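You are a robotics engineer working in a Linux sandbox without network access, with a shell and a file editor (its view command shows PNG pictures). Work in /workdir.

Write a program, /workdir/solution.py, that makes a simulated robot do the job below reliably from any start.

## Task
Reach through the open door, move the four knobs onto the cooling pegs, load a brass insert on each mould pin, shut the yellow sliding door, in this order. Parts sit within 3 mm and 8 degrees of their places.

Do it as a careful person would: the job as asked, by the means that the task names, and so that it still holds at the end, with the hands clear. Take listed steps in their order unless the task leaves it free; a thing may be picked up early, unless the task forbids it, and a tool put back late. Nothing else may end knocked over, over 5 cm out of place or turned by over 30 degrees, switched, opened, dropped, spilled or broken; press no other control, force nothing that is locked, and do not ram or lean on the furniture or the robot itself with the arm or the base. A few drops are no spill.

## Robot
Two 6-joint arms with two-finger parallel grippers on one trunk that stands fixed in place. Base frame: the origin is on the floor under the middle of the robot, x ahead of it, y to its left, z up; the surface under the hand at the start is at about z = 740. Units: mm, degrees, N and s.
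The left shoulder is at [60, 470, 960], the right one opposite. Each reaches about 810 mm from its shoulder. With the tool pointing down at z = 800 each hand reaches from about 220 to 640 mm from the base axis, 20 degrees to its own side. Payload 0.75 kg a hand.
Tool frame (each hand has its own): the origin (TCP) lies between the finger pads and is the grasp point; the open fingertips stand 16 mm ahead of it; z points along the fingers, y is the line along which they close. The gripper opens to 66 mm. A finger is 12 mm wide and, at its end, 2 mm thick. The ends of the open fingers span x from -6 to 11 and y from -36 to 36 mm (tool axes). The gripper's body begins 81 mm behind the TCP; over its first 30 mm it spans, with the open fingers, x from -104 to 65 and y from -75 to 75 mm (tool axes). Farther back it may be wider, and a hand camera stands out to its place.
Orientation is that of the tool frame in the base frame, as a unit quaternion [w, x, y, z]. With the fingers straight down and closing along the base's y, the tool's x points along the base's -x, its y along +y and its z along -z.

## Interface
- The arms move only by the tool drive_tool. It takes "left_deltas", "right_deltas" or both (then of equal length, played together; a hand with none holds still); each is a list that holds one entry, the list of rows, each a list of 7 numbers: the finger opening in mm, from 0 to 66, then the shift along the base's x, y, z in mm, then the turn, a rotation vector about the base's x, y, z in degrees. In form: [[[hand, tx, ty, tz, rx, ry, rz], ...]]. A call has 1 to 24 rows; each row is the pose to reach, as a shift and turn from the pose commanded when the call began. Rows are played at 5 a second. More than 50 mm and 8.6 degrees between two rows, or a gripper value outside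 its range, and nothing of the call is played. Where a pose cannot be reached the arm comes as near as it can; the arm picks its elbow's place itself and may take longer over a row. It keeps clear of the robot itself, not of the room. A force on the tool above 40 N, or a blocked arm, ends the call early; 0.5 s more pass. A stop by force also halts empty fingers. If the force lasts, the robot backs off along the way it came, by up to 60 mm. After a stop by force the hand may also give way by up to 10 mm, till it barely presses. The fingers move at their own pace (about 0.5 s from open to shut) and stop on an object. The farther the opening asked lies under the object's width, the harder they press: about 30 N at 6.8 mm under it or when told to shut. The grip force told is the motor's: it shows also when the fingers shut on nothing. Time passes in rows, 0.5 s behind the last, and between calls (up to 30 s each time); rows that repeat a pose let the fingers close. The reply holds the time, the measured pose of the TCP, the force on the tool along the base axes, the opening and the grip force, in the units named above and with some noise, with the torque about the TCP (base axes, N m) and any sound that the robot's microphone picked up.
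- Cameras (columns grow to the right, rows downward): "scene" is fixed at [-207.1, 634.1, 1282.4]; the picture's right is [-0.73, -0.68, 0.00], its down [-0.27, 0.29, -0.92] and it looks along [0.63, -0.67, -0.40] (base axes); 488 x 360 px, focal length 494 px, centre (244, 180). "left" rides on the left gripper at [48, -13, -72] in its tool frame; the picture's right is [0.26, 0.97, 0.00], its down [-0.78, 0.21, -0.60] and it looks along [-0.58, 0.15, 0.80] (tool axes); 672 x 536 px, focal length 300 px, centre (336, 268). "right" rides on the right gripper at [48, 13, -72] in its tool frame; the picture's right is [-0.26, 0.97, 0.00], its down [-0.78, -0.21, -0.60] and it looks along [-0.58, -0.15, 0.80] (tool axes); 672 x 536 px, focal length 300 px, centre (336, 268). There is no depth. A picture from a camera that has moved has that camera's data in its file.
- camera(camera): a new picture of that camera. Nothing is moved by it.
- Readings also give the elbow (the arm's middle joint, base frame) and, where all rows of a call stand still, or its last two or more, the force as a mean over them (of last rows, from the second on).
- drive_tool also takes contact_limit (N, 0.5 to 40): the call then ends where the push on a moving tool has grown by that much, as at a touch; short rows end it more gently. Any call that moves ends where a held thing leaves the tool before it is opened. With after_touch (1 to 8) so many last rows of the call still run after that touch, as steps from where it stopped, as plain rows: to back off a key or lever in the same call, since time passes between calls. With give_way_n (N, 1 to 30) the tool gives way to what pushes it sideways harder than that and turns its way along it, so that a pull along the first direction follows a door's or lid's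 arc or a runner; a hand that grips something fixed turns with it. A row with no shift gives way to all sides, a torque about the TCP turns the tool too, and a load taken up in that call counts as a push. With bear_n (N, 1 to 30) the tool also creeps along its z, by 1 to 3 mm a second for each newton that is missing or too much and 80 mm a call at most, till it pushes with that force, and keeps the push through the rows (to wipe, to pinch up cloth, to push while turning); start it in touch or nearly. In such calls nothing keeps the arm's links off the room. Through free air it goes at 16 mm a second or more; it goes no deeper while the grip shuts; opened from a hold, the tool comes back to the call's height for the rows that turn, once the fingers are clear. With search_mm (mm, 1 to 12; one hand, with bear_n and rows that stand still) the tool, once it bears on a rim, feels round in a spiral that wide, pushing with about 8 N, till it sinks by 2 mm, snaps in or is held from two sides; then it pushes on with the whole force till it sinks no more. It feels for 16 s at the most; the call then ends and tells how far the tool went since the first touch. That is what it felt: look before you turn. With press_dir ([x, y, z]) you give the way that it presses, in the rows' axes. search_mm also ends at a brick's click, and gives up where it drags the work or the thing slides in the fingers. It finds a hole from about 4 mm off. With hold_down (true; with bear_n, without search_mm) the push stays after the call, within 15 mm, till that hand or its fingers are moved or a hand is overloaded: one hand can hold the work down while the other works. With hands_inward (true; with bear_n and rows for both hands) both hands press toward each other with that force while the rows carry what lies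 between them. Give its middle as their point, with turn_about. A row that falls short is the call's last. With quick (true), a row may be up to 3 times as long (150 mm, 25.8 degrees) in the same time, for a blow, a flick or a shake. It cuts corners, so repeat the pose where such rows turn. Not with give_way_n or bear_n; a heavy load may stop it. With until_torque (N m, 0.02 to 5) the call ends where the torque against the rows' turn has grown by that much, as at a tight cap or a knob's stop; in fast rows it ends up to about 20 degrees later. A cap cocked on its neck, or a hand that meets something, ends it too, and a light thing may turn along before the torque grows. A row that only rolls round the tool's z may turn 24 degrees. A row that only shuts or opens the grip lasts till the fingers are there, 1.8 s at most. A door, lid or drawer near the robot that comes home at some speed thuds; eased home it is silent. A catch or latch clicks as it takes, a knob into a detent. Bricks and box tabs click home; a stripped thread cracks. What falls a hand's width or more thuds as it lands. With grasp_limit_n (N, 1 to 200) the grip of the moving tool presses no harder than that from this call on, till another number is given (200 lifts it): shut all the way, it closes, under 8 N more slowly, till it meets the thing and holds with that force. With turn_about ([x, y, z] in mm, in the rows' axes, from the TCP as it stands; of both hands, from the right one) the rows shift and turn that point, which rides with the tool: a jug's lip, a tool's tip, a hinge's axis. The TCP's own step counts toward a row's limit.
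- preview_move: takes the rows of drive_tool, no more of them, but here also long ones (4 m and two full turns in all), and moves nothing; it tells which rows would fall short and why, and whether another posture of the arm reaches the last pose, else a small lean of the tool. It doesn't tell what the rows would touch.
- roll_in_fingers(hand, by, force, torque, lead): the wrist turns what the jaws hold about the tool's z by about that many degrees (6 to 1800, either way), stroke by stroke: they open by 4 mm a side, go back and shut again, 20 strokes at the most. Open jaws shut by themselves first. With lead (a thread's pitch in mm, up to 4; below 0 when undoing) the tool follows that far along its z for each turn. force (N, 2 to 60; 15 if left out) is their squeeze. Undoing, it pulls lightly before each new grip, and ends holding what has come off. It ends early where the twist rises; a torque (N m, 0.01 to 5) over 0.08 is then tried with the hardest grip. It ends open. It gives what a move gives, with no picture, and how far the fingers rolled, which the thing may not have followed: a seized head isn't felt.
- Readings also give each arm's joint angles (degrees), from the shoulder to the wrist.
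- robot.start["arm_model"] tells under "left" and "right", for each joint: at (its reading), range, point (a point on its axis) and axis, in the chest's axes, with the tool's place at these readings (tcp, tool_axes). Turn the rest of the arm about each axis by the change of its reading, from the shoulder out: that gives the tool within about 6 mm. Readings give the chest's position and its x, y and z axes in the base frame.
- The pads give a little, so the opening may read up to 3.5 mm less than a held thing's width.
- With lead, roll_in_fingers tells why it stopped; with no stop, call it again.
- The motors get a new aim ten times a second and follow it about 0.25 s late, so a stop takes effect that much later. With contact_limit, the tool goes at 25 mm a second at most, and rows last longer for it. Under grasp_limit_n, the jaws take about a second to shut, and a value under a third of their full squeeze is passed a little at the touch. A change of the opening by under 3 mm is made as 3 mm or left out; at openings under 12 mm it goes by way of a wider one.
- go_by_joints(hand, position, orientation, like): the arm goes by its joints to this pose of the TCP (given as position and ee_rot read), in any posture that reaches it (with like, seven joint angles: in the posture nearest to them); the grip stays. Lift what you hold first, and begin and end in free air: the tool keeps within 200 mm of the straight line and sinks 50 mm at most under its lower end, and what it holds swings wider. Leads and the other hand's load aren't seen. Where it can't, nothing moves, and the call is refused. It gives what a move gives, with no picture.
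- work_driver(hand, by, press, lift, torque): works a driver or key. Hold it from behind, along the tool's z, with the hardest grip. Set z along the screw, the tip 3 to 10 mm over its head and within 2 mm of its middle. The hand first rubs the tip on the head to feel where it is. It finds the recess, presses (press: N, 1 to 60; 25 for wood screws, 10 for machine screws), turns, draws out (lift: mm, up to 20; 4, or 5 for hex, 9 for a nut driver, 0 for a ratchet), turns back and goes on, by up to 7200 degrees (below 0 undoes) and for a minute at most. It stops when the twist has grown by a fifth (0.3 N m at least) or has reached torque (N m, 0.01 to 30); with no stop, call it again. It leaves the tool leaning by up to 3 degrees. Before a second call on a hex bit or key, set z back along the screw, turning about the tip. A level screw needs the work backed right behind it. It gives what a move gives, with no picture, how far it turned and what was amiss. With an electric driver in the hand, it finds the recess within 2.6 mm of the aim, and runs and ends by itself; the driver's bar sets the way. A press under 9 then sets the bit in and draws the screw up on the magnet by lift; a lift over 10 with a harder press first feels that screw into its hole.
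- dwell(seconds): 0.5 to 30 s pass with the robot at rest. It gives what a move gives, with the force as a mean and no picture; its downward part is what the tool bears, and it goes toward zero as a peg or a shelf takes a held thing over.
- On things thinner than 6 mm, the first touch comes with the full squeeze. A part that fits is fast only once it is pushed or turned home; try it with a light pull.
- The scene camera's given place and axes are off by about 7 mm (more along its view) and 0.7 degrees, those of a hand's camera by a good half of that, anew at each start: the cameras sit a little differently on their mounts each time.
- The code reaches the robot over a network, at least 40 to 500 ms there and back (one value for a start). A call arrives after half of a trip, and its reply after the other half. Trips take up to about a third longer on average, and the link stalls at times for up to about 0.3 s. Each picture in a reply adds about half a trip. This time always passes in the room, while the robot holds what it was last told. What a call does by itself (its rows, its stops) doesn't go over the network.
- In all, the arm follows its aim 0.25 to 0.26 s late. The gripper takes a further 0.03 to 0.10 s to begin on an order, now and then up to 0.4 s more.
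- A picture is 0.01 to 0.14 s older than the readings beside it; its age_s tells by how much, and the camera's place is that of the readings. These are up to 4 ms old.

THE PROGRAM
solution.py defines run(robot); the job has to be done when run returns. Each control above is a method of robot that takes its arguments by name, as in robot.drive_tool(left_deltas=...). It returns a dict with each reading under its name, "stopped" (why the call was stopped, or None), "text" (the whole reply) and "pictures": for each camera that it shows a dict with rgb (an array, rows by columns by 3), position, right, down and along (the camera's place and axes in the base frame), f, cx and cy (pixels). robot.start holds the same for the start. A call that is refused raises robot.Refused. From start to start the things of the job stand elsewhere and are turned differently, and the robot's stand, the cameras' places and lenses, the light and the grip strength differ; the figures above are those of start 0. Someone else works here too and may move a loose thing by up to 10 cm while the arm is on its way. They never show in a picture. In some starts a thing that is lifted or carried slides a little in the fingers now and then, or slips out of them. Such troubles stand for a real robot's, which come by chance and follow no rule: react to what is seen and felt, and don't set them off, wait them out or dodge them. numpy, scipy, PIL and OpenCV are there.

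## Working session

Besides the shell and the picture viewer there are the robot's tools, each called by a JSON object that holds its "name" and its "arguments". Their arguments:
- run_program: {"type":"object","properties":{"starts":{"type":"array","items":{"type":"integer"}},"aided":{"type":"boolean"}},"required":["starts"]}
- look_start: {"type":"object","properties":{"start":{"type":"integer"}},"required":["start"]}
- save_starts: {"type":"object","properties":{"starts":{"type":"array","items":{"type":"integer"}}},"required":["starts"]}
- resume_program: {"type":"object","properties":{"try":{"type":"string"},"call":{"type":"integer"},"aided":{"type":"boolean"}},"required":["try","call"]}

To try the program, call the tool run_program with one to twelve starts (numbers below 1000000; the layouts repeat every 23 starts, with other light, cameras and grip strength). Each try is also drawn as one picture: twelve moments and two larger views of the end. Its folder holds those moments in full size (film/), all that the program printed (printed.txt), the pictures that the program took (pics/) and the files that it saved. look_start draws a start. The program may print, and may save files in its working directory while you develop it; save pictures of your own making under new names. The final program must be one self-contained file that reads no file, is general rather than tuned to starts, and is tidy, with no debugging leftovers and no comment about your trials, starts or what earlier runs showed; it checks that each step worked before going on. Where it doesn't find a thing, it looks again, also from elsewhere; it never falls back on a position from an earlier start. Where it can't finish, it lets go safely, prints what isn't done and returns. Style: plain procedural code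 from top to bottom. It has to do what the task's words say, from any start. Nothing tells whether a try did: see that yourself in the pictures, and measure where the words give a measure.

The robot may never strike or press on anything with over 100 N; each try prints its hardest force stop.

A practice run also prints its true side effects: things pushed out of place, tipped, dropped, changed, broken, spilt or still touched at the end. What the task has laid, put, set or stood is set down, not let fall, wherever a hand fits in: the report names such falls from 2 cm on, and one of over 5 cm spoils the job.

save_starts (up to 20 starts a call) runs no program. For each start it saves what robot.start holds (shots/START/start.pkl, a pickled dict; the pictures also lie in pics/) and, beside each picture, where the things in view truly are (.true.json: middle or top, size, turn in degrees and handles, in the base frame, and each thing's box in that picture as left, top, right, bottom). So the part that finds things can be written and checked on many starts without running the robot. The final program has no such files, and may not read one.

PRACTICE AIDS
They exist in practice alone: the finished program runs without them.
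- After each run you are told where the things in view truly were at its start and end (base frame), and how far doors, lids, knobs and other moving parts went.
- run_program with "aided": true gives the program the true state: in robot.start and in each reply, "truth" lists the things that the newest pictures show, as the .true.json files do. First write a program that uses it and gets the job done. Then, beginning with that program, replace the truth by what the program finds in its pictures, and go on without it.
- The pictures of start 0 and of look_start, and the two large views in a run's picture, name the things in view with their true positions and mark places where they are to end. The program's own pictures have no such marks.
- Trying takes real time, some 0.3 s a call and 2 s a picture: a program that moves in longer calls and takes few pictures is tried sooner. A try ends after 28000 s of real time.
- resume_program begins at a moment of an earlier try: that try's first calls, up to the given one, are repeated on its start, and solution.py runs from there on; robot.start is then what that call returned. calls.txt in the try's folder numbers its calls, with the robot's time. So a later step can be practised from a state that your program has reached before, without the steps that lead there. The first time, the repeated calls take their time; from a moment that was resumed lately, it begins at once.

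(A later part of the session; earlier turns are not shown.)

```bash
cd /workdir; cat src/p3.py; cat src/p4.py
```

```text
# ---------------------------------------------------------------------------------------------
# Room for the arm, and paths
# ---------------------------------------------------------------------------------------------
def hand_spheres(arm, gap):
    """Centres (tool frame) and radii of spheres that cover the hand and what it holds."""
    spheres = [(x, side * (gap / 2 + y), z, 0.04 * (16.5 - z))
               for z, back, front, inner, outer in FINGER_SECTIONS for side in (-1, 1)
               for x in (back, (back + front) / 2, front) for y in (inner, outer)]
    spheres += [*BODY_SPHERES, (55, 15 * arm.side, -80, 19)]
    if arm.held:
        centre, axis = arm.grip
        spheres += [(*point, 0) for r, h in arm.held.kind.rings
                    for point in circle(centre + h * axis, axis, r, 10)]
    spheres = np.array(spheres, float)
    return spheres[:, :3], spheres[:, 3]


def arm_cones(world, arm):
    elbow, wrist, position, _ = chain(arm, true_joints(world, arm))
    return [((a + b) / 2, unit(b - a), np.linalg.norm(b - a) / 2 + 25, radius, radius)
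            for a, b, radius in ((arm.shoulder, elbow, 50), (elbow, wrist, 50), (wrist, position, 110))]


def other_arm(world, arm):
    return world.arms[arm is world.arms[0]]


def clearance(arm, obstacles, joints, gap):
    """The least distance of the arm from the obstacles at each of these sets of joint angles."""
    centres, radii = hand_spheres(arm, gap)
    radii = np.append(radii, [38] * 4 + [48])
    room = []
    for batch in np.split(joints, range(40, len(joints), 40)):
        elbow, wrist, position, axes = chain(arm, batch)
        points = np.concatenate([position[:, None] + centres @ axes.transpose(0, 2, 1),
                                 np.linspace(wrist, elbow, 6, axis=1)[:, 1:]], axis=1)
        room.append((distance_to(obstacles, points) - radii).min(1))
    return np.concatenate(room)


def reachable(joints):
    return np.all((joints > JOINT_LOW) & (joints < JOINT_HIGH), axis=-1)


def posture_cost(joints):
    """Low for postures far from a straight elbow, a straight wrist and a twisted hand."""
    return ((np.maximum(90 - joints[..., 2], 0) / 32) ** 2 + np.maximum(35 - joints[..., 4], 0) / 10
            + np.maximum(joints[..., 4] - 100, 0) / 15 + (joints[..., 3] / 70) ** 2
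            + (joints[..., 5] / 80) ** 2)


def way(start, end):
    """About how far the parts of the hand travel between two sets of joint angles."""
    return np.linalg.norm((end - start) * [9, 9, 7, 3, 4, 2], axis=-1)


def find_path(world, arm, goal):
    """Joint angles to pass through so that the arm keeps clear of everything, or None."""
    obstacles = solids(world, extra=arm_cones(world, other_arm(world, arm)))
    gap = max(arm.gap, arm.opening)
    ends = np.array([true_joints(world, arm), goal])
    room_at_ends = clearance(arm, obstacles, ends, gap)

    def clear(start, end):
        joints = np.linspace(start, end, 3 + int(way(start, end) / 12))
        needed = np.min(room_at_ends[:, None] - 1.5 + 0.12 * way(ends[:, None], joints), axis=0)
        return np.all(clearance(arm, obstacles, joints, gap) >= np.minimum(needed, PATH_MARGIN))

    if clear(*ends):
        return ends[1:]
    for spread in (0.5, 1.0, 1.6):
        share = np.clip(world.random.uniform(-0.5, 1.5, (400, 1)), 0, 1)
        positions, attitudes = forward(arm, ends[0] + share * (ends[1] - ends[0]))
        positions += spread * world.random.uniform((-130, -70, 0), (20, 70, 150), (400, 3))
        turns = rotation(spread * world.random.normal(0, 14, (400, 3)) * world.random.random((400, 1)))
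        nodes = inverse(arm, positions, turns @ attitudes)
        nodes = nodes[reachable(nodes)]
        nodes = np.vstack([ends, nodes[clearance(arm, obstacles, nodes, gap) > PATH_MARGIN + 5]])
        lengths = way(nodes[:, None], nodes) + 60
        proven = set()
        for _ in range(150):
            total, before = dijkstra(lengths, indices=1, return_predecessors=True)
            if not np.isfinite(total[0]):
                break
            route = [0]
            while route[-1] != 1:
                route.append(before[route[-1]])
            for a, b in zip(route, route[1:]):
                if (a, b) not in proven and not clear(nodes[a], nodes[b]):
                    lengths[a, b] = lengths[b, a] = np.inf
                    break
                proven.add((a, b))
            else:
                return nodes[route[1:]]
    return None


# ---------------------------------------------------------------------------------------------
# Moving. A joint only follows once its command leads it by its play, so the commands do.
# ---------------------------------------------------------------------------------------------
def play(world, arm, commands, **options):
    """Send commanded joint angles as rows. Returns why the arm was stopped, or None."""
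    start, start_axes = forward(arm, arm.command)
    positions, attitudes = forward(arm, np.asarray(commands))
    rows = np.column_stack([np.full(len(positions), arm.opening), positions - start,
                            rotation_vector(attitudes @ start_axes.T)])
    before = arm.q
    reply = world.robot.drive_tool(**{arm.name + "_deltas": [rows.tolist()]}, **options)
    for each in world.arms:
        take_reading(each, reply)
    arm.command = arm.q.copy() if reply["stopped"] else np.array(commands[-1])
    loosen_arm(world, arm, way(before, arm.q))
    carry_along(world, arm)
    TRACE(world, arm, before, reply)
    return reply["stopped"]


def carry_along(world, arm):
    if arm.held:
        position, axes = tool_pose(world, arm)
        arm.held.centre, arm.held.axis = position + axes @ arm.grip[0], axes @ arm.grip[1]


def joint_play(arm):
    """Half of each joint's dead band; the shoulder's grows with the load."""
    reach = np.linalg.norm((forward(arm, arm.q)[0] - arm.shoulder)[:2])
    return PLAY + [0, 0.0009 * reach, 0, 0, 0, 0]


def short_steps(arm, commands):
    """The commands after the first, with more put between those too far apart for a row."""
    positions, attitudes = forward(arm, commands)
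    shifts = np.linalg.norm(np.diff(positions, axis=0), axis=1)
    turns = np.linalg.norm(rotation_vector(attitudes[1:] @ attitudes[:-1].transpose(0, 2, 1)), axis=1)
    return np.concatenate([np.linspace(start, end, 2 + int(max(shift / 45, turn / 7.5)))[1:]
                           for start, end, shift, turn in zip(commands, commands[1:], shifts, turns)])


def follow(world, arm, changes):
    """Take the joints through these changes, one a row."""
    start, half_play = arm.q, joint_play(arm)
    lead, last, commands = arm.command - start, np.zeros(6), []
    for change in changes:
        turning = np.abs(change - last) > 0.025
        ahead = np.sign(change - last)
        lead = np.where(turning, ahead * np.maximum(half_play, ahead * lead), lead)
        last = np.where(turning, change, last)
        commands.append(start + change + lead)
    commands = short_steps(arm, np.array([arm.command, *commands, commands[-1]]))
    for batch in np.array_split(commands, 1 + (len(commands) - 1) // 22):
        stopped = play(world, arm, batch)
        if arm.held and arm.gap < arm.held.kind.gaps[0]:
            raise Setback(f"the {arm.held.kind.name} slipped out of the fingers")
        if stopped:
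            raise Setback(f"the {arm.name} arm was stopped: {stopped}")
    free = (np.abs(arm.q - start) > 0.12) & (np.abs(arm.q - start - last) < 0.6 * np.abs(last) + 0.1)
    arm.command = np.where(free, arm.q + np.sign(lead) * half_play, arm.command)


def go(world, arm, goal, pace=28.0):
    """Move straight in the joints to these true angles, by about pace mm a row."""
    change = goal - true_joints(world, arm)
    steps = np.array([0.5] + [1.0] * int(way(0, change) / pace) + [0.5])
    follow(world, arm, np.outer(np.cumsum(steps) / steps.sum(), change))


def nudge(world, arm, shift):
    """Shift the TCP a little, with the wrist's joints left as they are."""
    joints = true_joints(world, arm)
    positions = forward(arm, joints + np.vstack([np.zeros(6), 0.01 * np.eye(6)[:3]]))[0]
    joints[:3] += 0.85 * np.linalg.solve((positions[1:] - positions[0]).T / 0.01, shift)
    go(world, arm, joints, pace=4.0)


def glide(world, arm, position, axes, pace=7.0):
    """Move the TCP straight to a pose nearby, by about pace mm a row."""
    start, start_axes = tool_pose(world, arm)
    turn = rotation_vector(axes @ start_axes.T)
    count = 2 + int((np.linalg.norm(position - start) + 3 * np.linalg.norm(turn)) / pace)
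    share = np.linspace(0, 1, count + 1)[1:, None]
    joints = inverse(arm, start + share * (position - start), rotation(share * turn) @ start_axes)
    if not np.all((joints > JOINT_LOW - 7) & (joints < JOINT_HIGH + 7)):
        raise Setback(f"the {arm.name} arm does not reach")
    follow(world, arm, joints - true_joints(world, arm))


def strain(arm):
    """How far the command leads the TCP beyond what the joints' play explains."""
    lead, half_play = arm.command - arm.q, joint_play(arm)
    return forward(arm, arm.q + lead - np.clip(lead, -half_play, half_play))[0] - forward(arm, arm.q)[0]


def relax(world, arm):
    """Take back whatever the command leads the joints by, so that the hand no longer presses."""
    play(world, arm, np.linspace(arm.command, arm.q, 5)[1:])


def set_fingers(world, arm, opening):
    arm.opening = opening
    play(world, arm, [arm.command] * 3)


def travel(world, arm, position, axes):
    """Go to a pose on a free path, with the other arm out of the way."""
    idle = other_arm(world, arm)
    if not idle.parked:
        park(world, idle)
    arm.parked = False
    take_path(world, arm, inverse(arm, position, axes))


def take_path(world, arm, goal):
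    path = find_path(world, arm, goal)
    if path is None:
        raise Setback(f"the {arm.name} arm finds no free path")
    for joints in path:
        go(world, arm, joints)


def park(world, arm):
    position = arm.shoulder + [150, 60 * arm.side, 20]
    take_path(world, arm, inverse(arm, position, hand_attitude(20 * arm.side, 0)))
    arm.parked = True


def take_view(world, arm):
    view = new_view(arm, world.robot.camera(camera=arm.name)["pictures"][arm.name])
    arm.q = view.q
    carry_along(world, arm)
    return view


def look(world, arm):
    view = take_view(world, arm)
    try:
        study(world, view)
    finally:
        SEEN(world, view)
    return view


# ---------------------------------------------------------------------------------------------
# Choosing what to do next
# ---------------------------------------------------------------------------------------------
def attitude_costs(world, arm, obstacles, point, gap, yaws=YAWS, leans=LEANS):
    """What it costs to bring the fingers down on a point, for each yaw and lean."""
    attitudes = hand_attitude(yaws[:, None], leans)
    costs = pose_costs(world, arm, obstacles, point - attitudes @ GRIP_POINT, attitudes, gap)
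    return costs + ((leans - 12) / 25) ** 2


def pose_costs(world, arm, obstacles, positions, attitudes, gap, rises=(4.0, 18.0, HOVER + 8)):
    """What it costs to come down to each of these poses: infinite where the arm doesn't reach or
    has no room. After setbacks the costs vary by chance, so that other ways are tried."""
    joints = np.array([inverse(arm, positions + rise * UP, attitudes) for rise in rises])
    good = reachable(joints).all(0)
    room = np.full(good.shape, np.inf)
    for level in joints:
        if good.any():
            room[good] = np.minimum(room[good], clearance(arm, obstacles, level[good], gap))
            good &= room > 2.5
    costs = posture_cost(joints[0]) + (np.maximum(7 - room, 0) / 1.5) ** 2
    costs += 0.7 * min(world.setbacks, 4) * world.random.random(costs.shape)
    return np.where(good, costs, np.inf)


def stand_costs(world, arm, kind, foot, without=()):
    """The least cost, for each lean, of holding a part that stands at this foot."""
    point = foot + UP * (kind.half + kind.grip_at)
    return attitude_costs(world, arm, solids(world, without), point, kind.opening).min(0)


def standing(part):
    return part.axis[2] > 0.9


def grip_point(part, top):
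    """Where the fingers take a part of which this end is to be the top."""
    return part.centre + part.kind.grip_at * top + (0.0 if abs(top[2]) > 0.9 else 1.5) * UP


def grips(world, arm, part):
    """The ways to take a part: cost, attitude, the end that is to be the top, and the index of
    the lean with which the hand then sets it down. A knob on its head is first laid down."""
    obstacles, ways = solids(world, [part]), []
    if abs(part.axis[2]) > 0.9:
        choices = [(part.axis, YAWS, turn) for turn in ((0,) if standing(part) else (-85, 85))]
    else:
        heading = np.degrees(np.arctan2(part.axis[1], part.axis[0]))
        tilt = 5 * round(angle_between(part.axis, UP) / 5)
        choices = [(end * part.axis, np.array([heading + 90 - 90 * side]), end * side * tilt)
                   for end in ((1, -1) if part.kind.reversible else (1,)) for side in (1, -1)]
    for top, yaws, turn in choices:
        costs = attitude_costs(world, arm, obstacles, grip_point(part, top), part.kind.opening, yaws)
        ways += [(column.min(), hand_attitude(yaws[column.argmin()], lean), top,
                  int(np.searchsorted(LEANS, lean + turn)))
                 for lean, column in zip(LEANS, costs.T)
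                 if np.isfinite(column.min()) and LEANS[0] <= lean + turn <= LEANS[-1]]
    return ways


def seated_on(world, part):
    """The index of the pin that a part sits on as it should, or None."""
    offsets = part.centre - UP * part.kind.half - pin_places(world, part.kind.goal)
    index = int(np.argmin(np.linalg.norm(offsets, axis=1)))
    return index if standing(part) and np.linalg.norm(offsets[index]) < 5.5 else None


def loose_parts(world, kind):
    return [part for part in parts_of(world, kind) if seated_on(world, part) is None]


def parts_near(world, kind, foot, gap):
    """The parts that leave less than this gap to one of a kind that stands at this foot."""
    return [part for part in world.parts if not among(part, [arm.held for arm in world.arms])
            and np.linalg.norm((part.centre - foot)[:2]) < part.kind.radius + kind.radius + gap]


def open_pins(world, kind):
    return [index for index, foot in enumerate(pin_places(world, kind.goal))
            if not parts_near(world, kind, foot, 5)]


def free_spots(world, kind):
    """Places on the table (machine frame) where a part can be set down for a while."""
    spots = [(-130.0, y, TABLE_Z) for y in (-200, -150, -100, -50, 0, 50, 100, 150)]
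    spots += [(-170.0, 10.0, TABLE_Z), (-205.0, 10.0, TABLE_Z)]
    return [spot for spot in spots
            if not parts_near(world, kind, placed(world.state, "machine", spot), 24)]


def direct_job(world, kind):
    """The next part that one arm can take straight to a pin, when all are shared out best."""
    parts, pins = loose_parts(world, kind), open_pins(world, kind)
    jobs = [[(np.inf,)] * len(pins) for _ in parts]
    for arm in world.arms:
        stands = [stand_costs(world, arm, kind, pin_places(world, kind.goal)[pin]) for pin in pins]
        for row, part in zip(jobs, parts):
            for cost, attitude, top, lean in grips(world, arm, part) if part.axis[2] > -0.9 else ():
                for k, pin in enumerate(pins):
                    total = cost + stands[k][lean] + 0.15 * arm.parked
                    if total < row[k][0]:
                        row[k] = (total, arm, part, attitude, top, (kind.goal, PINS[kind.goal][pin]))
    costs = np.array([[min(job[0], 40) for job in row] for row in jobs]).reshape(len(parts), len(pins))
    return min((jobs[i][k] for i, k in zip(*linear_sum_assignment(costs))),
               key=lambda job: job[0], default=(np.inf,))


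def staging_job(world, parts):
    """The best way to set one of these parts down on a free spot, upright and within reach of an
    arm that can take it on to a pin."""
    best = (np.inf,)
    for kind in (kind for kind in (KNOB, INSERT) if any(part.kind is kind for part in parts)):
        ways = [(arm, part, *grip) for arm in world.arms for part in parts if part.kind is kind
                for grip in grips(world, arm, part)]
        feet = pin_places(world, kind.goal)[open_pins(world, kind) or slice(None)]
        onward = {arm.name: np.min([stand_costs(world, arm, kind, foot, world.parts)
                                    for foot in feet], axis=0) for arm in world.arms}
        for spot in free_spots(world, kind):
            foot = placed(world.state, "machine", spot)
            stands = {arm.name: stand_costs(world, arm, kind, foot) for arm in world.arms}
            later = min(30, *(np.min(stands[name] + onward[name]) for name in HANDS))
            for arm, part, cost, attitude, top, lean in ways:
                total = cost + stands[arm.name][lean] + later
                if total < best[0]:
                    best = (total, arm, part, attitude, top, ("machine", spot))
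    return best


def next_job(world, kind):
    """Arm, part, attitude, the part's top and its target (frame and foot) for the next move."""
    loose = loose_parts(world, kind)
    blocking = [part for foot in pin_places(world, kind.goal)
                for part in parts_near(world, kind, foot, 8) if part.kind is not kind]
    job = staging_job(world, blocking)
    if not np.isfinite(job[0]):
        job = direct_job(world, kind)
    if job[0] > DEAR:
        awkward = [part for part in loose if job[0] == np.inf or part is job[2]]
        job = min(job, staging_job(world, awkward), key=lambda option: option[0])
    if not np.isfinite(job[0]):
        raise Setback(f"no {kind.name} can be reached")
    return job[1:]
```

```bash
cd /workdir; cat src/p5.py; cat dev/dbg.py
```

```text
# ---------------------------------------------------------------------------------------------
# Looking round
# ---------------------------------------------------------------------------------------------
def inspect(world, spot, arms=None):
    """Take a picture of a point (base frame) from about 200 mm, with the arm that best can."""
    attitudes = hand_attitude(YAWS[:, None], np.arange(-10.0, 41.0, 10.0)).reshape(-1, 3, 3)
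    positions = spot - attitudes @ [24.0, 0.0, 135.0]
    choices = []
    for arm in arms or world.arms:
        if arm.held is None:
            costs = pose_costs(world, arm, solids(world), positions, attitudes, 130.0, (-15.0, 0.0))
            eyes = positions + attitudes @ arm.mount[0]
            costs += ((angle_between(eyes - spot, UP) - 22) / 15) ** 2 + 0.7 * arm.parked
            hidden = distance_to(solids(world, world.parts, keep_free=False),
                                 np.linspace(spot + 25 * UP, eyes, 25)).min(0) < 3
            costs[hidden] = np.inf
            choices.append((costs.min(), arm, int(costs.argmin())))
    cost, arm, index = min(choices, key=lambda choice: choice[0])
    if not np.isfinite(cost):
        return None
    arm.opening = 66.0
    travel(world, arm, positions[index], attitudes[index])
    return look(world, arm)


def well_supported(view, frame):
    fitting, shown = view.support[frame]
    return fitting >= 40 and fitting > 0.55 * shown


def find_machine(world):
    """Find the cameras' mounts and the machine. The hands turn outward, where the fingers stand
    against a lighter ground, and draw back if that is not enough."""
    views = [new_view(arm, world.robot.start["pictures"][arm.name]) for arm in world.arms]
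    prior = world.cov
    for back, yaw, lean in ((0, 50, 0), (30, 20, -12), (40, 70, 0), (50, -10, -8)):
        world.state, world.cov, world.parts = np.zeros(len(prior)), prior.copy(), []
        for arm, first in zip(world.arms, views):
            position = forward(arm, first.q)[0] - [back, 0, 0]
            go(world, arm, inverse(arm, position, hand_attitude(-arm.side * yaw, lean)))
        views += [take_view(world, arm) for arm in world.arms]
        if not all([measure_mount(world, views[k::2]) for k in range(2)]):
            continue
        for view in views:
            measure_attitude(world, view)
        for view in views:
            set_camera(world, view)
        search_frame(world, views, "machine", np.arange(400, 601, 50), np.arange(-250, 251, 50), 50)
        try:
            for view in views:
                locate(world, view)
            for view in views:
                study(world, view)
                SEEN(world, view)
        except Setback:
            continue
        if sum(well_supported(view, "machine") for view in views) >= 2:
            return
    raise GiveUp("the machine was not found")


def missing(world):
    return [kind for kind in (KNOB, INSERT) if len(parts_of(world, kind)) < 4]


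def search(world):
    """Look from place after place till all the parts are known."""
    spots = [(-160, y, TABLE_Z) for y in (300, 150, 0, -200, 430, -380)]
    spots += [(-10, y, 780) for y in (145, -145)] + [(110, 0, 835), (-270, 150, 740), (-270, -150, 740)]
    spots.insert(0 if KNOB in missing(world) else 4, (0, 0, MOULD_Z))
    spots = list(placed(world.state, "machine", spots))
    if world.lost_at is not None:
        spots.insert(0, np.append(world.lost_at[:2], floor_under(world, world.lost_at)))
        spots.sort(key=lambda spot: np.linalg.norm((spot - world.lost_at)[:2]))
    for spot in spots:
        if missing(world):
            inspect(world, spot)
            world.knob_lost |= KNOB in missing(world)
    world.searched = True
    if missing(world):
        raise Setback(f"not all {missing(world)[0].name}s were found")


# ---------------------------------------------------------------------------------------------
# Taking a part and setting it down
# ---------------------------------------------------------------------------------------------
def grip_miss(world, arm, part, top):
    position, axes = tool_pose(world, arm)
    return grip_point(part, top) - position - axes @ GRIP_POINT


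def pick(world, arm, part, attitude, top):
    kind, planned, axis = part.kind, part.centre, part.axis
    arm.opening = kind.opening
    travel(world, arm, grip_point(part, top) - attitude @ GRIP_POINT + HOVER * UP, attitude)
    view = look(world, arm)
    if part.view is not view:
        forget(world, part)
        raise Setback(f"the {kind.name} is not where it was")
    sense = np.sign(part.axis @ axis) if kind.reversible else 1.0
    if np.linalg.norm(part.centre - planned) > 6 or angle_between(sense * part.axis, axis) > 12:
        raise Setback(f"the {kind.name} lies otherwise than it seemed")
    if abs(axis[2]) < 0.9:
        turn = np.degrees(np.cross(axis, sense * part.axis)[2])
        attitude, top = about(2, turn) @ attitude, about(2, turn) @ top
    glide(world, arm, grip_point(part, top) - attitude @ GRIP_POINT + 18 * UP, attitude)
    for _ in range(12):
        miss = grip_miss(world, arm, part, top)
        aside = np.linalg.norm(miss[:2])
        if aside < 1.3 and abs(miss[2]) < 1.6:
            break
        nudge(world, arm, np.append(miss[:2], max(miss[2], -7.0 if aside < 3.5 else -1.0)))
    NOTE("at grip", miss)
    if np.linalg.norm(miss) > 4:
        raise Setback(f"the fingers do not get round the {kind.name}")
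    look(world, arm)
    position, axes = tool_pose(world, arm)
    set_fingers(world, arm, 2 * kind.radius + 5)
    set_fingers(world, arm, 0.0)
    NOTE("gap", arm.gap, (part.centre - position) @ axes)
    if not kind.gaps[0] < arm.gap < kind.gaps[1]:
        raise Setback(f"the fingers missed the {kind.name}")
    arm.held = part
    arm.grip = (part.centre - position) @ axes * [1, 0, 1], unit(top @ axes * [1, 0, 1])
    carry_along(world, arm)
    glide(world, arm, position + HOVER * UP, axes)
    look(world, arm)


def held_foot(part):
    """The point on the floor that the held part would rest over if it were let go as it is."""
    if standing(part):
        return part.centre - part.axis * part.kind.half
    return part.centre - UP * resting_height(part.kind, part.axis)


def upright_turn(part):
    """The least rotation that stands a part upright, or lays a knob on its side that isn't near."""
    goal = UP
    if part.axis[2] < -0.7:
        goal = postures(part.kind)[1]
        goal = about(2, np.degrees(np.arctan2(part.axis[1], part.axis[0]))) @ goal
    return rotation(unit(np.cross(part.axis, goal)) * angle_between(part.axis, goal))


def put_attitude(world, arm, foot):
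    """The cheapest attitude with which the held part can be set down at a foot, and its cost."""
    part, (_, axes) = arm.held, tool_pose(world, arm)
    attitudes = about(2, YAWS) @ upright_turn(part) @ axes
    height = resting_height(part.kind, attitudes[0] @ arm.grip[1])
    positions = foot + UP * height - attitudes @ arm.grip[0]
    empty = SimpleNamespace(**{**vars(arm), "held": None})
    costs = pose_costs(world, empty, solids(world), positions, attitudes, arm.gap + RELEASE)
    return costs.min(), attitudes[costs.argmin()]


def choose_target(world, arm, wanted):
    """The wanted target if the held part can still go there, else another pin or a free spot."""
    kind = arm.held.kind
    pins = [(kind.goal, PINS[kind.goal][k]) for k in open_pins(world, kind)]
    spots = [("machine", spot) for spot in free_spots(world, kind)]
    targets = spots + (pins if kind is world.turn_of and arm.held.axis[2] > -0.7 else [])
    choices = []
    for target in targets:
        cost, attitude = put_attitude(world, arm, placed(world.state, *target))
        choices.append((cost + (0 if target == wanted else 6 if target in pins else 25), target, attitude))
    cost, target, attitude = min(choices, key=lambda choice: choice[0], default=(np.inf, None, None))
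    if not np.isfinite(cost):
        raise Setback(f"there is no place for the {kind.name}")
    return target, attitude


def lower(world, arm, target, pin):
    """Lower the held part over a pin of this height. Returns how far above the floor it stops."""
    stalls, lined_up = 0, 0
    for _ in range(40):
        miss = placed(world.state, *target) - held_foot(arm.held)
        height, aside = -miss[2], np.linalg.norm(miss[:2])
        NOTE("lower", miss, stalls, strain(arm), arm.force)
        if height < 1.0 or stalls >= (2 if height < 4 else 5) or np.linalg.norm(strain(arm)) > 22:
            break
        drop = min(4.0, height + 1)
        if height < pin - 4:
            miss[:2] = 0
        elif height > pin + 5:
            drop = min(8.0, height - pin - 3)
        elif aside > 0.9 + 0.1 * lined_up and height > pin + 0.5:
            drop, lined_up = height - pin - 3, lined_up + 1
        nudge(world, arm, np.append(miss[:2], -drop))
        sunk = height + (placed(world.state, *target) - held_foot(arm.held))[2]
        stalls = stalls + 1 if drop >= 2 and sunk < 0.8 else 0
    return height


def put(world, arm, wanted):
    part = arm.held
    target, attitude = choose_target(world, arm, wanted)
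    pin = PIN_HEIGHT.get(target[0], 0.0)

    def above(axes, height):
        rest = resting_height(part.kind, axes @ arm.grip[1])
        return placed(world.state, *target) + UP * (rest + height) - axes @ arm.grip[0]

    travel(world, arm, above(attitude, HOVER + 6), attitude)
    look(world, arm)
    if parts_near(world, part.kind, placed(world.state, *target), 3):
        raise Setback(f"something is in the {part.kind.name}'s place")
    for attempt in range(4):
        attitude = upright_turn(part) @ tool_pose(world, arm)[1] if standing(part) else attitude
        glide(world, arm, above(attitude, pin + 13), attitude)
        look(world, arm)
        height = lower(world, arm, target, pin)
        relax(world, arm)
        if height < 5:
            break
    else:
        raise Setback(f"the {part.kind.name} does not go down")
    let_go(world, arm)
    view = look(world, arm)
    if part.view is not view:
        part.doubt += 1
        raise Setback(f"the {part.kind.name} is not where it was put")


def let_go(world, arm):
    arm.held.distance, arm.held = np.inf, None
    set_fingers(world, arm, min(arm.gap + RELEASE, 66.0))
    position, axes = tool_pose(world, arm)
    glide(world, arm, position + HOVER * UP, axes)


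def recover(world):
    """After a setback: note what was dropped, and bring the working hand up into free air."""
    world.setbacks += 1
    for arm in world.arms:
        if arm.parked:
            continue
        relax(world, arm)
        if arm.held and arm.gap < arm.held.kind.gaps[0]:
            forget(world, arm.held)
            world.knob_lost |= arm.held.kind is KNOB
            arm.held = None
        if arm.held is None:
            set_fingers(world, arm, max(arm.opening, min(max(arm.gap + RELEASE, 34.0), 66.0)))
        position, axes = tool_pose(world, arm)
        room = clearance(arm, solids(world), true_joints(world, arm)[None], arm.gap)[0]
        if room < 10:
            try:
                glide(world, arm, position + 30 * UP, axes)
            except Setback:
                relax(world, arm)


def move_parts(world, kind):
    """Bring the four parts of a kind onto their pins, and see that they are there."""
    world.turn_of, world.setbacks, target, confirmed = kind, 0, None, False
    for _ in range(60):
        try:
            holding = [arm for arm in world.arms if arm.held]
            seated = {seated_on(world, part) for part in parts_of(world, kind)} - {None}
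            if holding:
                put(world, holding[0], target)
                world.setbacks = max(world.setbacks - 1, 0)
            elif len(seated) == 4 and confirmed:
                return
            elif len(seated) == 4:
                confirmed = confirm(world, kind)
            elif (missing(world) and not world.searched) or not loose_parts(world, kind):
                search(world)
            else:
                confirmed = False
                arm, part, attitude, top, target = next_job(world, kind)
                NOTE("job", arm.name, part.kind.name, part.centre, part.axis, target)
                pick(world, arm, part, attitude, top)
        except Setback as trouble:
            print(f"Setback: {trouble}.")
            recover(world)
            if world.setbacks > 14:
                break
    raise GiveUp(f"not all {kind.name}s are on their pins")


def confirm(world, kind):
    """Look at the parts of a kind once more; True if each shows on its pin."""
    for part in parts_of(world, kind):
        part.view, part.distance = None, np.inf
    inspect(world, pin_places(world, kind.goal).mean(0))
    for part in parts_of(world, kind):
        if part.view is None:
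            inspect(world, part.centre)
    return len({seated_on(world, part) for part in parts_of(world, kind) if part.view} - {None}) == 4


# ---------------------------------------------------------------------------------------------
# The door
# ---------------------------------------------------------------------------------------------
def door_gap(world):
    return DOOR_TRAVEL + world.state[frame_slice("door")][1]


def handle_pose(world, axes, slid=0.0):
    """Where the TCP is when it holds the handle and the door has gone on by so much."""
    along = -frame_pose(world.state, "door")[1][:, 1]
    return placed(world.state, "door", HANDLE) + np.multiply.outer(slid, along) - axes @ HANDLE_GRIP


def door_job(world):
    """The arm and attitude that can slide the door farthest, and how far that is."""
    slides = np.linspace(0, door_gap(world) + 25, 14)
    moving, fixed = solids(world, ["handle"]), solids(world, DOOR_BOXES)
    best = (np.inf,)
    for arm, yaw, lean in product(world.arms, np.arange(-70, 71, 10), np.arange(30, 81, 10)):
        axes = hand_attitude(yaw, lean)
        joints = inverse(arm, handle_pose(world, axes, slides), axes)
        before = inverse(arm, handle_pose(world, axes) - np.outer([0, 30, 60], axes[:, 2]), axes)
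        if reachable(before).all() and clearance(arm, moving, before, 50.0).min() > 7:
            good = reachable(joints) & (clearance(arm, fixed, joints, 50.0) > 15)
            count = int(np.cumprod(good).sum())
            cost = (posture_cost(joints[:max(count, 1)]).max() + (yaw / 45) ** 2
                    + 8 * (count < len(slides)) + (len(slides) - count)
                    + 0.7 * world.setbacks * world.random.random())
            if count > 2 and cost < best[0]:
                best = (cost, arm, axes, slides[count - 1])
    if not np.isfinite(best[0]):
        raise Setback("the door's handle cannot be reached")
    return best[1:]


def slide_door(world):
    arm, axes, reach = door_job(world)
    NOTE("door", arm.name, axes[:, 2], reach, door_gap(world))
    arm.opening = 50.0
    travel(world, arm, handle_pose(world, axes) - 60 * axes[:, 2], axes)
    look(world, arm)
    glide(world, arm, handle_pose(world, axes) - 25 * axes[:, 2], axes)
    glide(world, arm, handle_pose(world, axes), axes)
    for _ in range(2):
        nudge(world, arm, handle_pose(world, axes) - tool_pose(world, arm)[0])
    try:
        set_fingers(world, arm, 0.0)
        NOTE("handle gap", arm.gap)
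        if not 8 < arm.gap < 22:
            raise Setback("the fingers missed the handle")
        index, stalls = frame_slice("door").start + 1, 0
        goal = max(door_gap(world) - reach + 10, -15.0)
        for _ in range(40):
            left = door_gap(world) - goal
            if left < 3 or stalls >= 4 or arm.gap < 5:
                break
            step = min(door_gap(world) - 25, left, 110.0) if door_gap(world) > 35 else min(5.0, left)
            before = tool_pose(world, arm)[0]
            glide(world, arm, handle_pose(world, axes, step), axes, pace=8.0 if step > 5 else 2.0)
            gone = (tool_pose(world, arm)[0] - before) @ frame_pose(world.state, "door")[1][:, 1]
            world.state[index] += gone
            stalls = stalls + 1 if gone > -1.5 else 0
            NOTE("slide", step, gone, door_gap(world), arm.force, arm.gap)
    finally:
        world.cov[frame_slice("door"), frame_slice("door")] += np.diag([0.0, 8.0 ** 2, 0.0])
        relax(world, arm)
        set_fingers(world, arm, 50.0)
        position, axes = tool_pose(world, arm)
        glide(world, arm, position - 60 * axes[:, 2], axes)


def measure_door(world):
    """Look at the door's leading edge; True if it was seen well."""
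    edge = placed(world.state, "door", (-120.0, 195.6, 760.0))
    view = inspect(world, edge)
    return view is not None and well_supported(view, "door")


def shut_door(world):
    world.setbacks = 0
    for _ in range(8):
        try:
            slide_door(world)
            seen = measure_door(world)
            NOTE("door seen", seen, door_gap(world))
            if seen and door_gap(world) < 3:
                return
        except Setback as trouble:
            print(f"Setback: {trouble}.")
            recover(world)
    raise GiveUp("the door is not shut")


def run(robot):
    world = new_world(robot)
    try:
        find_machine(world)
        move_parts(world, KNOB)
        move_parts(world, INSERT)
        shut_door(world)
        for arm in world.arms:
            park(world, arm)
        print("Done.")
    except GiveUp as trouble:
        print(f"Not done: {trouble}.")


import pickle, time, traceback
DBG = dict(views=[], steps=[], notes=[], t0=time.time(), calls=0, truth=None)
np.set_printoptions(precision=1, suppress=True, linewidth=170)
def NOTE(*a):
    print(f"[{DBG['calls']}]", *[round(float(x), 1) if isinstance(x, (float, np.floating)) else x for x in a])
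def TRACE(world, arm, before, reply):
    DBG['steps'].append((DBG['calls'], arm.name, before, arm.q.copy(), arm.command.copy(), arm.gap, arm.force, reply['stopped'], reply['time_s']))
    extra = [l for l in reply['text'].split('\n') if not l.startswith(('left', 'right', 'time_s', 'chest', 'stops so far')) or 'stopped' in l]
    if extra: print(f"[{DBG['calls']}]   ", ' | '.join(extra)[:300])
def TRUE(world, part):
    th = DBG['truth'] or []
    door = [t for t in th if 'door' in t['name']]
    th = [t for t in th if part.kind.name in t['name']]
    if not th or not door: return ()
    if 'off' not in DBG: DBG['off'] = np.array(door[0]['centre'][:2]) + [81, -383.4]
    c = part.centre + np.append(DBG['off'] - world.state[24:26], 0)
    t = min(th, key=lambda t: np.linalg.norm(t['centre'] - c))
    return 'ERR', c - t['centre'], 'tilt', round(angle_between(part.axis, UP)), t.get('tilt')
def SEEN(world, view):
    fits = [(w, f.kind.name, g, f.centre, f.axis, f.score, f.shown, f.debug) for w, v, g, f in [l for l in LOG if l[0] != 'wide']]; LOG.clear()
    DBG['views'].append(dict(call=DBG['calls'], arm=view.arm.name, q=view.q, gap=view.gap, f=view.f, centre=view.centre, jpg=cv2.imencode('.png', view.raw)[1],
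        state=world.state.copy(), cov=world.cov.copy(), debug=view.debug[:4], support=view.support, mounts=[a.mount for a in world.arms], fits=fits, truth=DBG['truth'],
        parts=[(p.kind.name, p.centre.copy(), p.axis.copy(), among(p, [a.held for a in world.arms])) for p in world.parts], grip=view.arm.grip if view.arm.held else None))
    h = [f for f in fits if f[0] == 'held']
    print(f"[{DBG['calls']}] view {len(DBG['views'])-1} {view.arm.name}", ' '.join(f'{a}/{b}' for a, b in view.support.values()), 'K%d I%d' % (len(parts_of(world, KNOB)), len(parts_of(world, INSERT))),
          *(('held', view.arm.grip[0], np.round(np.degrees(np.arctan2(view.arm.grip[1][0], -view.arm.grip[1][2])), 1), np.round(np.degrees(view.arm.grip[1][1]), 1), 'score %.2f shown %.2f' % h[-1][5:7], *TRUE(world, view.arm.held)) if h and view.arm.held else ()))
_new_view, _run = new_view, run
def new_view(arm, picture):
    v = _new_view(arm, picture); v.raw = np.asarray(picture['rgb'])[..., :3].astype(np.uint8); return v
class Counting:
    def __init__(s, r): s.r = r; s.start = r.start; s.Refused = r.Refused
    def __getattr__(s, n):
        def f(**k):
            r = getattr(s.r, n)(**k); DBG['calls'] += 1
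            if n == 'camera': DBG['truth'] = r.get('truth')
            return r
        return f
def run(robot):
    DBG['start'] = robot.start
    try: _run(Counting(robot))
    except Exception: print(traceback.format_exc())
    print('real', round(time.time() - DBG['t0']), 'cpu', round(time.process_time()))
    pickle.dump(DBG, open('dbg.pkl', 'wb'))
```

```bash
cd /workdir; sed -n 305,480p src/p1.py
```

```text
def fit_step(misses, estimate, prior, prior_cov, scale):
    """One robust Gauss-Newton step. misses(x) gives errors in units of their spread; those over
    scale count less and less. Returns the new estimate and its covariance."""
    now, slope = slopes(misses, estimate)
    stiffness = np.linalg.inv(prior_cov)
    step = np.zeros(len(estimate))
    for _ in range(6):
        weighted = slope.T / (1 + ((now + slope @ step) / scale) ** 2) ** 2
        cov = np.linalg.inv(weighted @ slope + stiffness)
        step = cov @ (stiffness @ (prior - estimate) - weighted @ now)
    return estimate + step, cov


# ---------------------------------------------------------------------------------------------
# Distances to the equipment and the parts
# ---------------------------------------------------------------------------------------------
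def pin_places(world, frame):
    return placed(world.state, frame, PINS[frame])


def among(thing, things):
    return any(thing is other for other in things)


def part_cone(part, grown=0.0):
    kind = part.kind
    return part.centre, part.axis, kind.half + grown, kind.radius + grown, kind.rings[1][0] + grown


def solids(world, without=(), extra=(), keep_free=True):
    """All that stands about, except the named boxes and the given parts: boxes (axes, middle along
    them, half size) and cones (middle, axis, half height, radius at the foot and at the top)."""
    poses = {frame: frame_pose(world.state, frame) for frame in FRAMES}
    boxes = [(poses[frame], low, high) for name, (frame, low, high, _) in BOXES.items()
             if name not in without] + [((np.zeros(3), np.eye(3)), *DECK)]
    if keep_free:
        boxes += [(poses["machine"], low, high) for low, high in LEAFLET_ROOM]
    boxes = [(axes, origin @ axes + np.add(high, low) / 2, np.subtract(high, low) / 2)
             for (origin, axes), low, high in boxes]
    cones = [(arm.shoulder - 100 * UP, UP, 120, 70, 70) for arm in world.arms] + list(extra)
    cones += [(foot + UP * height / 2, UP, height / 2, PIN_RADIUS, PIN_RADIUS)
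              for frame, height in PIN_HEIGHT.items() if "pins" not in without
              for foot in pin_places(world, frame)]
    if "handle" not in without:
        cones += [(placed(world.state, "door", HANDLE), UP, HANDLE_HALF, HANDLE_RADIUS, HANDLE_RADIUS)]
    cones += [part_cone(part) for part in world.parts
              if not among(part, [*without, *(arm.held for arm in world.arms)])]
    return [[np.array(column, np.float32) for column in zip(*rows)] for rows in (boxes, cones)]


def cone_distances(cones, points):
    """Signed distances of points (coordinate, cone, point) from their cones."""
    centres, directions, heights, feet, tops = (column.T[..., None] for column in cones)
    along = ((points - centres) * directions).sum(0)
    radius = feet + (tops - feet) * np.clip(0.5 + along / (2 * heights), 0, 1)
    side = np.sqrt(np.maximum(np.square(points - centres).sum(0) - along ** 2, 0)) - radius
    end = np.abs(along) - heights
    return np.hypot(np.maximum(side, 0), np.maximum(end, 0)) + np.minimum(np.maximum(side, end), 0)


def distance_to(obstacles, points):
    """Signed distance from each point to the nearest obstacle."""
    (axes, middles, halves), cones = obstacles
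    flat = points.reshape(-1, 3).astype(np.float32).T
    out = np.abs(axes.transpose(2, 0, 1) @ flat - middles.T[..., None]) - halves.T[..., None]
    boxes = np.sqrt(np.square(np.maximum(out, 0)).sum(0)) + np.minimum(out.max(0), 0)
    return np.minimum(boxes.min(0), cone_distances(cones, flat[:, None]).min(0)).reshape(points.shape[:-1])


def in_sight(eye, obstacles, points):
    """Which points no obstacle hides from an eye."""
    (axes, middles, halves), cones = obstacles
    length = np.linalg.norm(eye - points, axis=1)
    toward = unit(eye - points)
    faces = np.multiply.outer([-1, 1], halves - 0.7) + middles
    crossings = (faces[:, :, None] - points @ axes) / (toward @ axes + 1e-9)
    enter, leave = crossings.min(0).max(-1), crossings.max(0).min(-1)
    seen = ~np.any(np.maximum(enter, 2.5) < np.minimum(leave, length), axis=0)
    nearest = np.einsum("cnk,nk->cn", cones[0][:, None] - points, toward)
    for share in (-1.0, -0.5, 0.0, 0.5, 1.0):
        gone = np.clip(nearest + share * cones[2][:, None], 2.5, length)
        seen &= cone_distances(cones, points.T[:, None] + gone * toward.T[:, None]).min(0) > -0.7
    return seen


def floor_under(world, points):
    """Height of the surface that a part at each of these points would rest on."""
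    points = np.asarray(points, float)
    height = np.full(points.shape[:-1], TABLE_Z)
    for name in ("sill", "bed", "runners", "slide", "mould", "cooling", "rack"):
        frame, low, high, _ = BOXES[name]
        origin, axes = frame_pose(world.state, frame)
        local = (points[..., :2] - origin[:2]) @ axes[:2, :2]
        over = np.all((local >= low[:2]) & (local <= high[:2]), axis=-1)
        height = np.where(over, np.maximum(height, high[2]), height)
    return np.where(points[..., 0] < DECK[1][0], DECK[1][2], height)


# ---------------------------------------------------------------------------------------------
# Pictures: outlines and the edges found along them
# ---------------------------------------------------------------------------------------------
def new_view(arm, picture):
    axes = picture_axes(picture) @ arm.mount[1].T
    q = joints_near(arm, arm.q, np.array(picture["position"]) - axes @ arm.mount[0], axes)
    rgb = np.asarray(picture["rgb"], np.float32)[..., :3]
    return SimpleNamespace(arm=arm, q=q, gap=arm.gap, f=float(picture["f"]),
                           centre=np.array([picture["cx"], picture["cy"]], float),
                           rgb=cv2.GaussianBlur(rgb, (0, 0), 0.7))


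def project(camera, points):
    local = (points - camera.position) @ camera.axes
    return camera.centre + camera.f * local[..., :2] / np.maximum(local[..., 2:], 1.0)


def rays_through(camera, pixels):
    flat = (pixels - camera.centre) / camera.f
    return unit(np.concatenate([flat, np.ones(flat.shape[:-1] + (1,))], axis=-1) @ camera.axes.T)


def sample(image, pixels, mode=cv2.INTER_LINEAR):
    """The image's values at pixels of any shape."""
    flat = np.clip(pixels.reshape(-1, 2) - 0.5, -9, 9999).astype(np.float32)
    values = cv2.remap(image, np.resize(flat, (len(flat) // 500 + 1, 500, 2)), None, mode,
                       borderMode=cv2.BORDER_REPLICATE)
    return values.reshape(-1, *image.shape[2:])[:len(flat)].reshape(pixels.shape[:-1] + image.shape[2:])


def finger_points(camera, gap, side, points):
    position, axes = camera.tool
    return position + ((points + [0, gap / 2, 0]) * [1, side, 1]) @ axes.T


def set_camera(world, view, rim=3):
    """Give the view its camera as now believed, and mark what the fingers leave free."""
    view.camera = camera_at(world.state, view)
    free = np.ones(view.rgb.shape[:2], np.uint8)
    for side, piece in product((-1, 1), FINGER_PIECES):
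        corners = project(view.camera, finger_points(view.camera, view.gap, side, piece))
        cv2.fillConvexPoly(free, cv2.convexHull(np.round(corners).astype(np.int32)), 0)
    free[[0, -1]] = free[:, [0, -1]] = 0
    view.free = cv2.erode(free, np.ones((2 * rim + 1, 2 * rim + 1), np.uint8))


def in_picture(view, points):
    ahead = (points - view.camera.position) @ view.camera.axes[:, 2] > 20
    return ahead & (sample(view.free, project(view.camera, points), cv2.INTER_NEAREST) > 0)


def circle(centre, axis, radius, count=40):
    turn = np.linspace(0, 2 * np.pi, count, endpoint=False)
    return centre + radius * np.column_stack([np.cos(turn), np.sin(turn)]) @ across(axis)


def round_outline(camera, corners, count):
    """Points along the outline of a convex body, and the outward normals in the picture."""
    pixels = project(camera, corners)
    hull = cv2.convexHull(pixels.astype(np.float32), returnPoints=False)[:, 0]
    hull = np.append(hull, hull[0])
    run = np.append(0, np.cumsum(np.linalg.norm(np.diff(pixels[hull], axis=0), axis=1)))
    stops = np.linspace(0, run[-1], count, endpoint=False)
    points = np.column_stack([np.interp(stops, run, corners[hull, k]) for k in range(3)])
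    pixels = project(camera, points)
    normals = unit(np.roll(pixels, 1, 0) - np.roll(pixels, -1, 0))[:, ::-1] * [1, -1]
    return points, normals * np.sign(np.sum((pixels - pixels.mean(0)) * normals))


def line_outline(camera, start, end, outward, count):
    """Points along a straight edge, and its normals in the picture on the outward side."""
    points = start + np.outer((np.arange(count) + 0.5) / count, end - start)
    pixels = project(camera, points)
    normals = unit(project(camera, points + unit(end - start)) - pixels)[:, ::-1] * [1, -1]
    side = np.sum((project(camera, points + outward) - pixels) * normals, axis=1)
    return points, normals * np.sign(side)[:, None]
```

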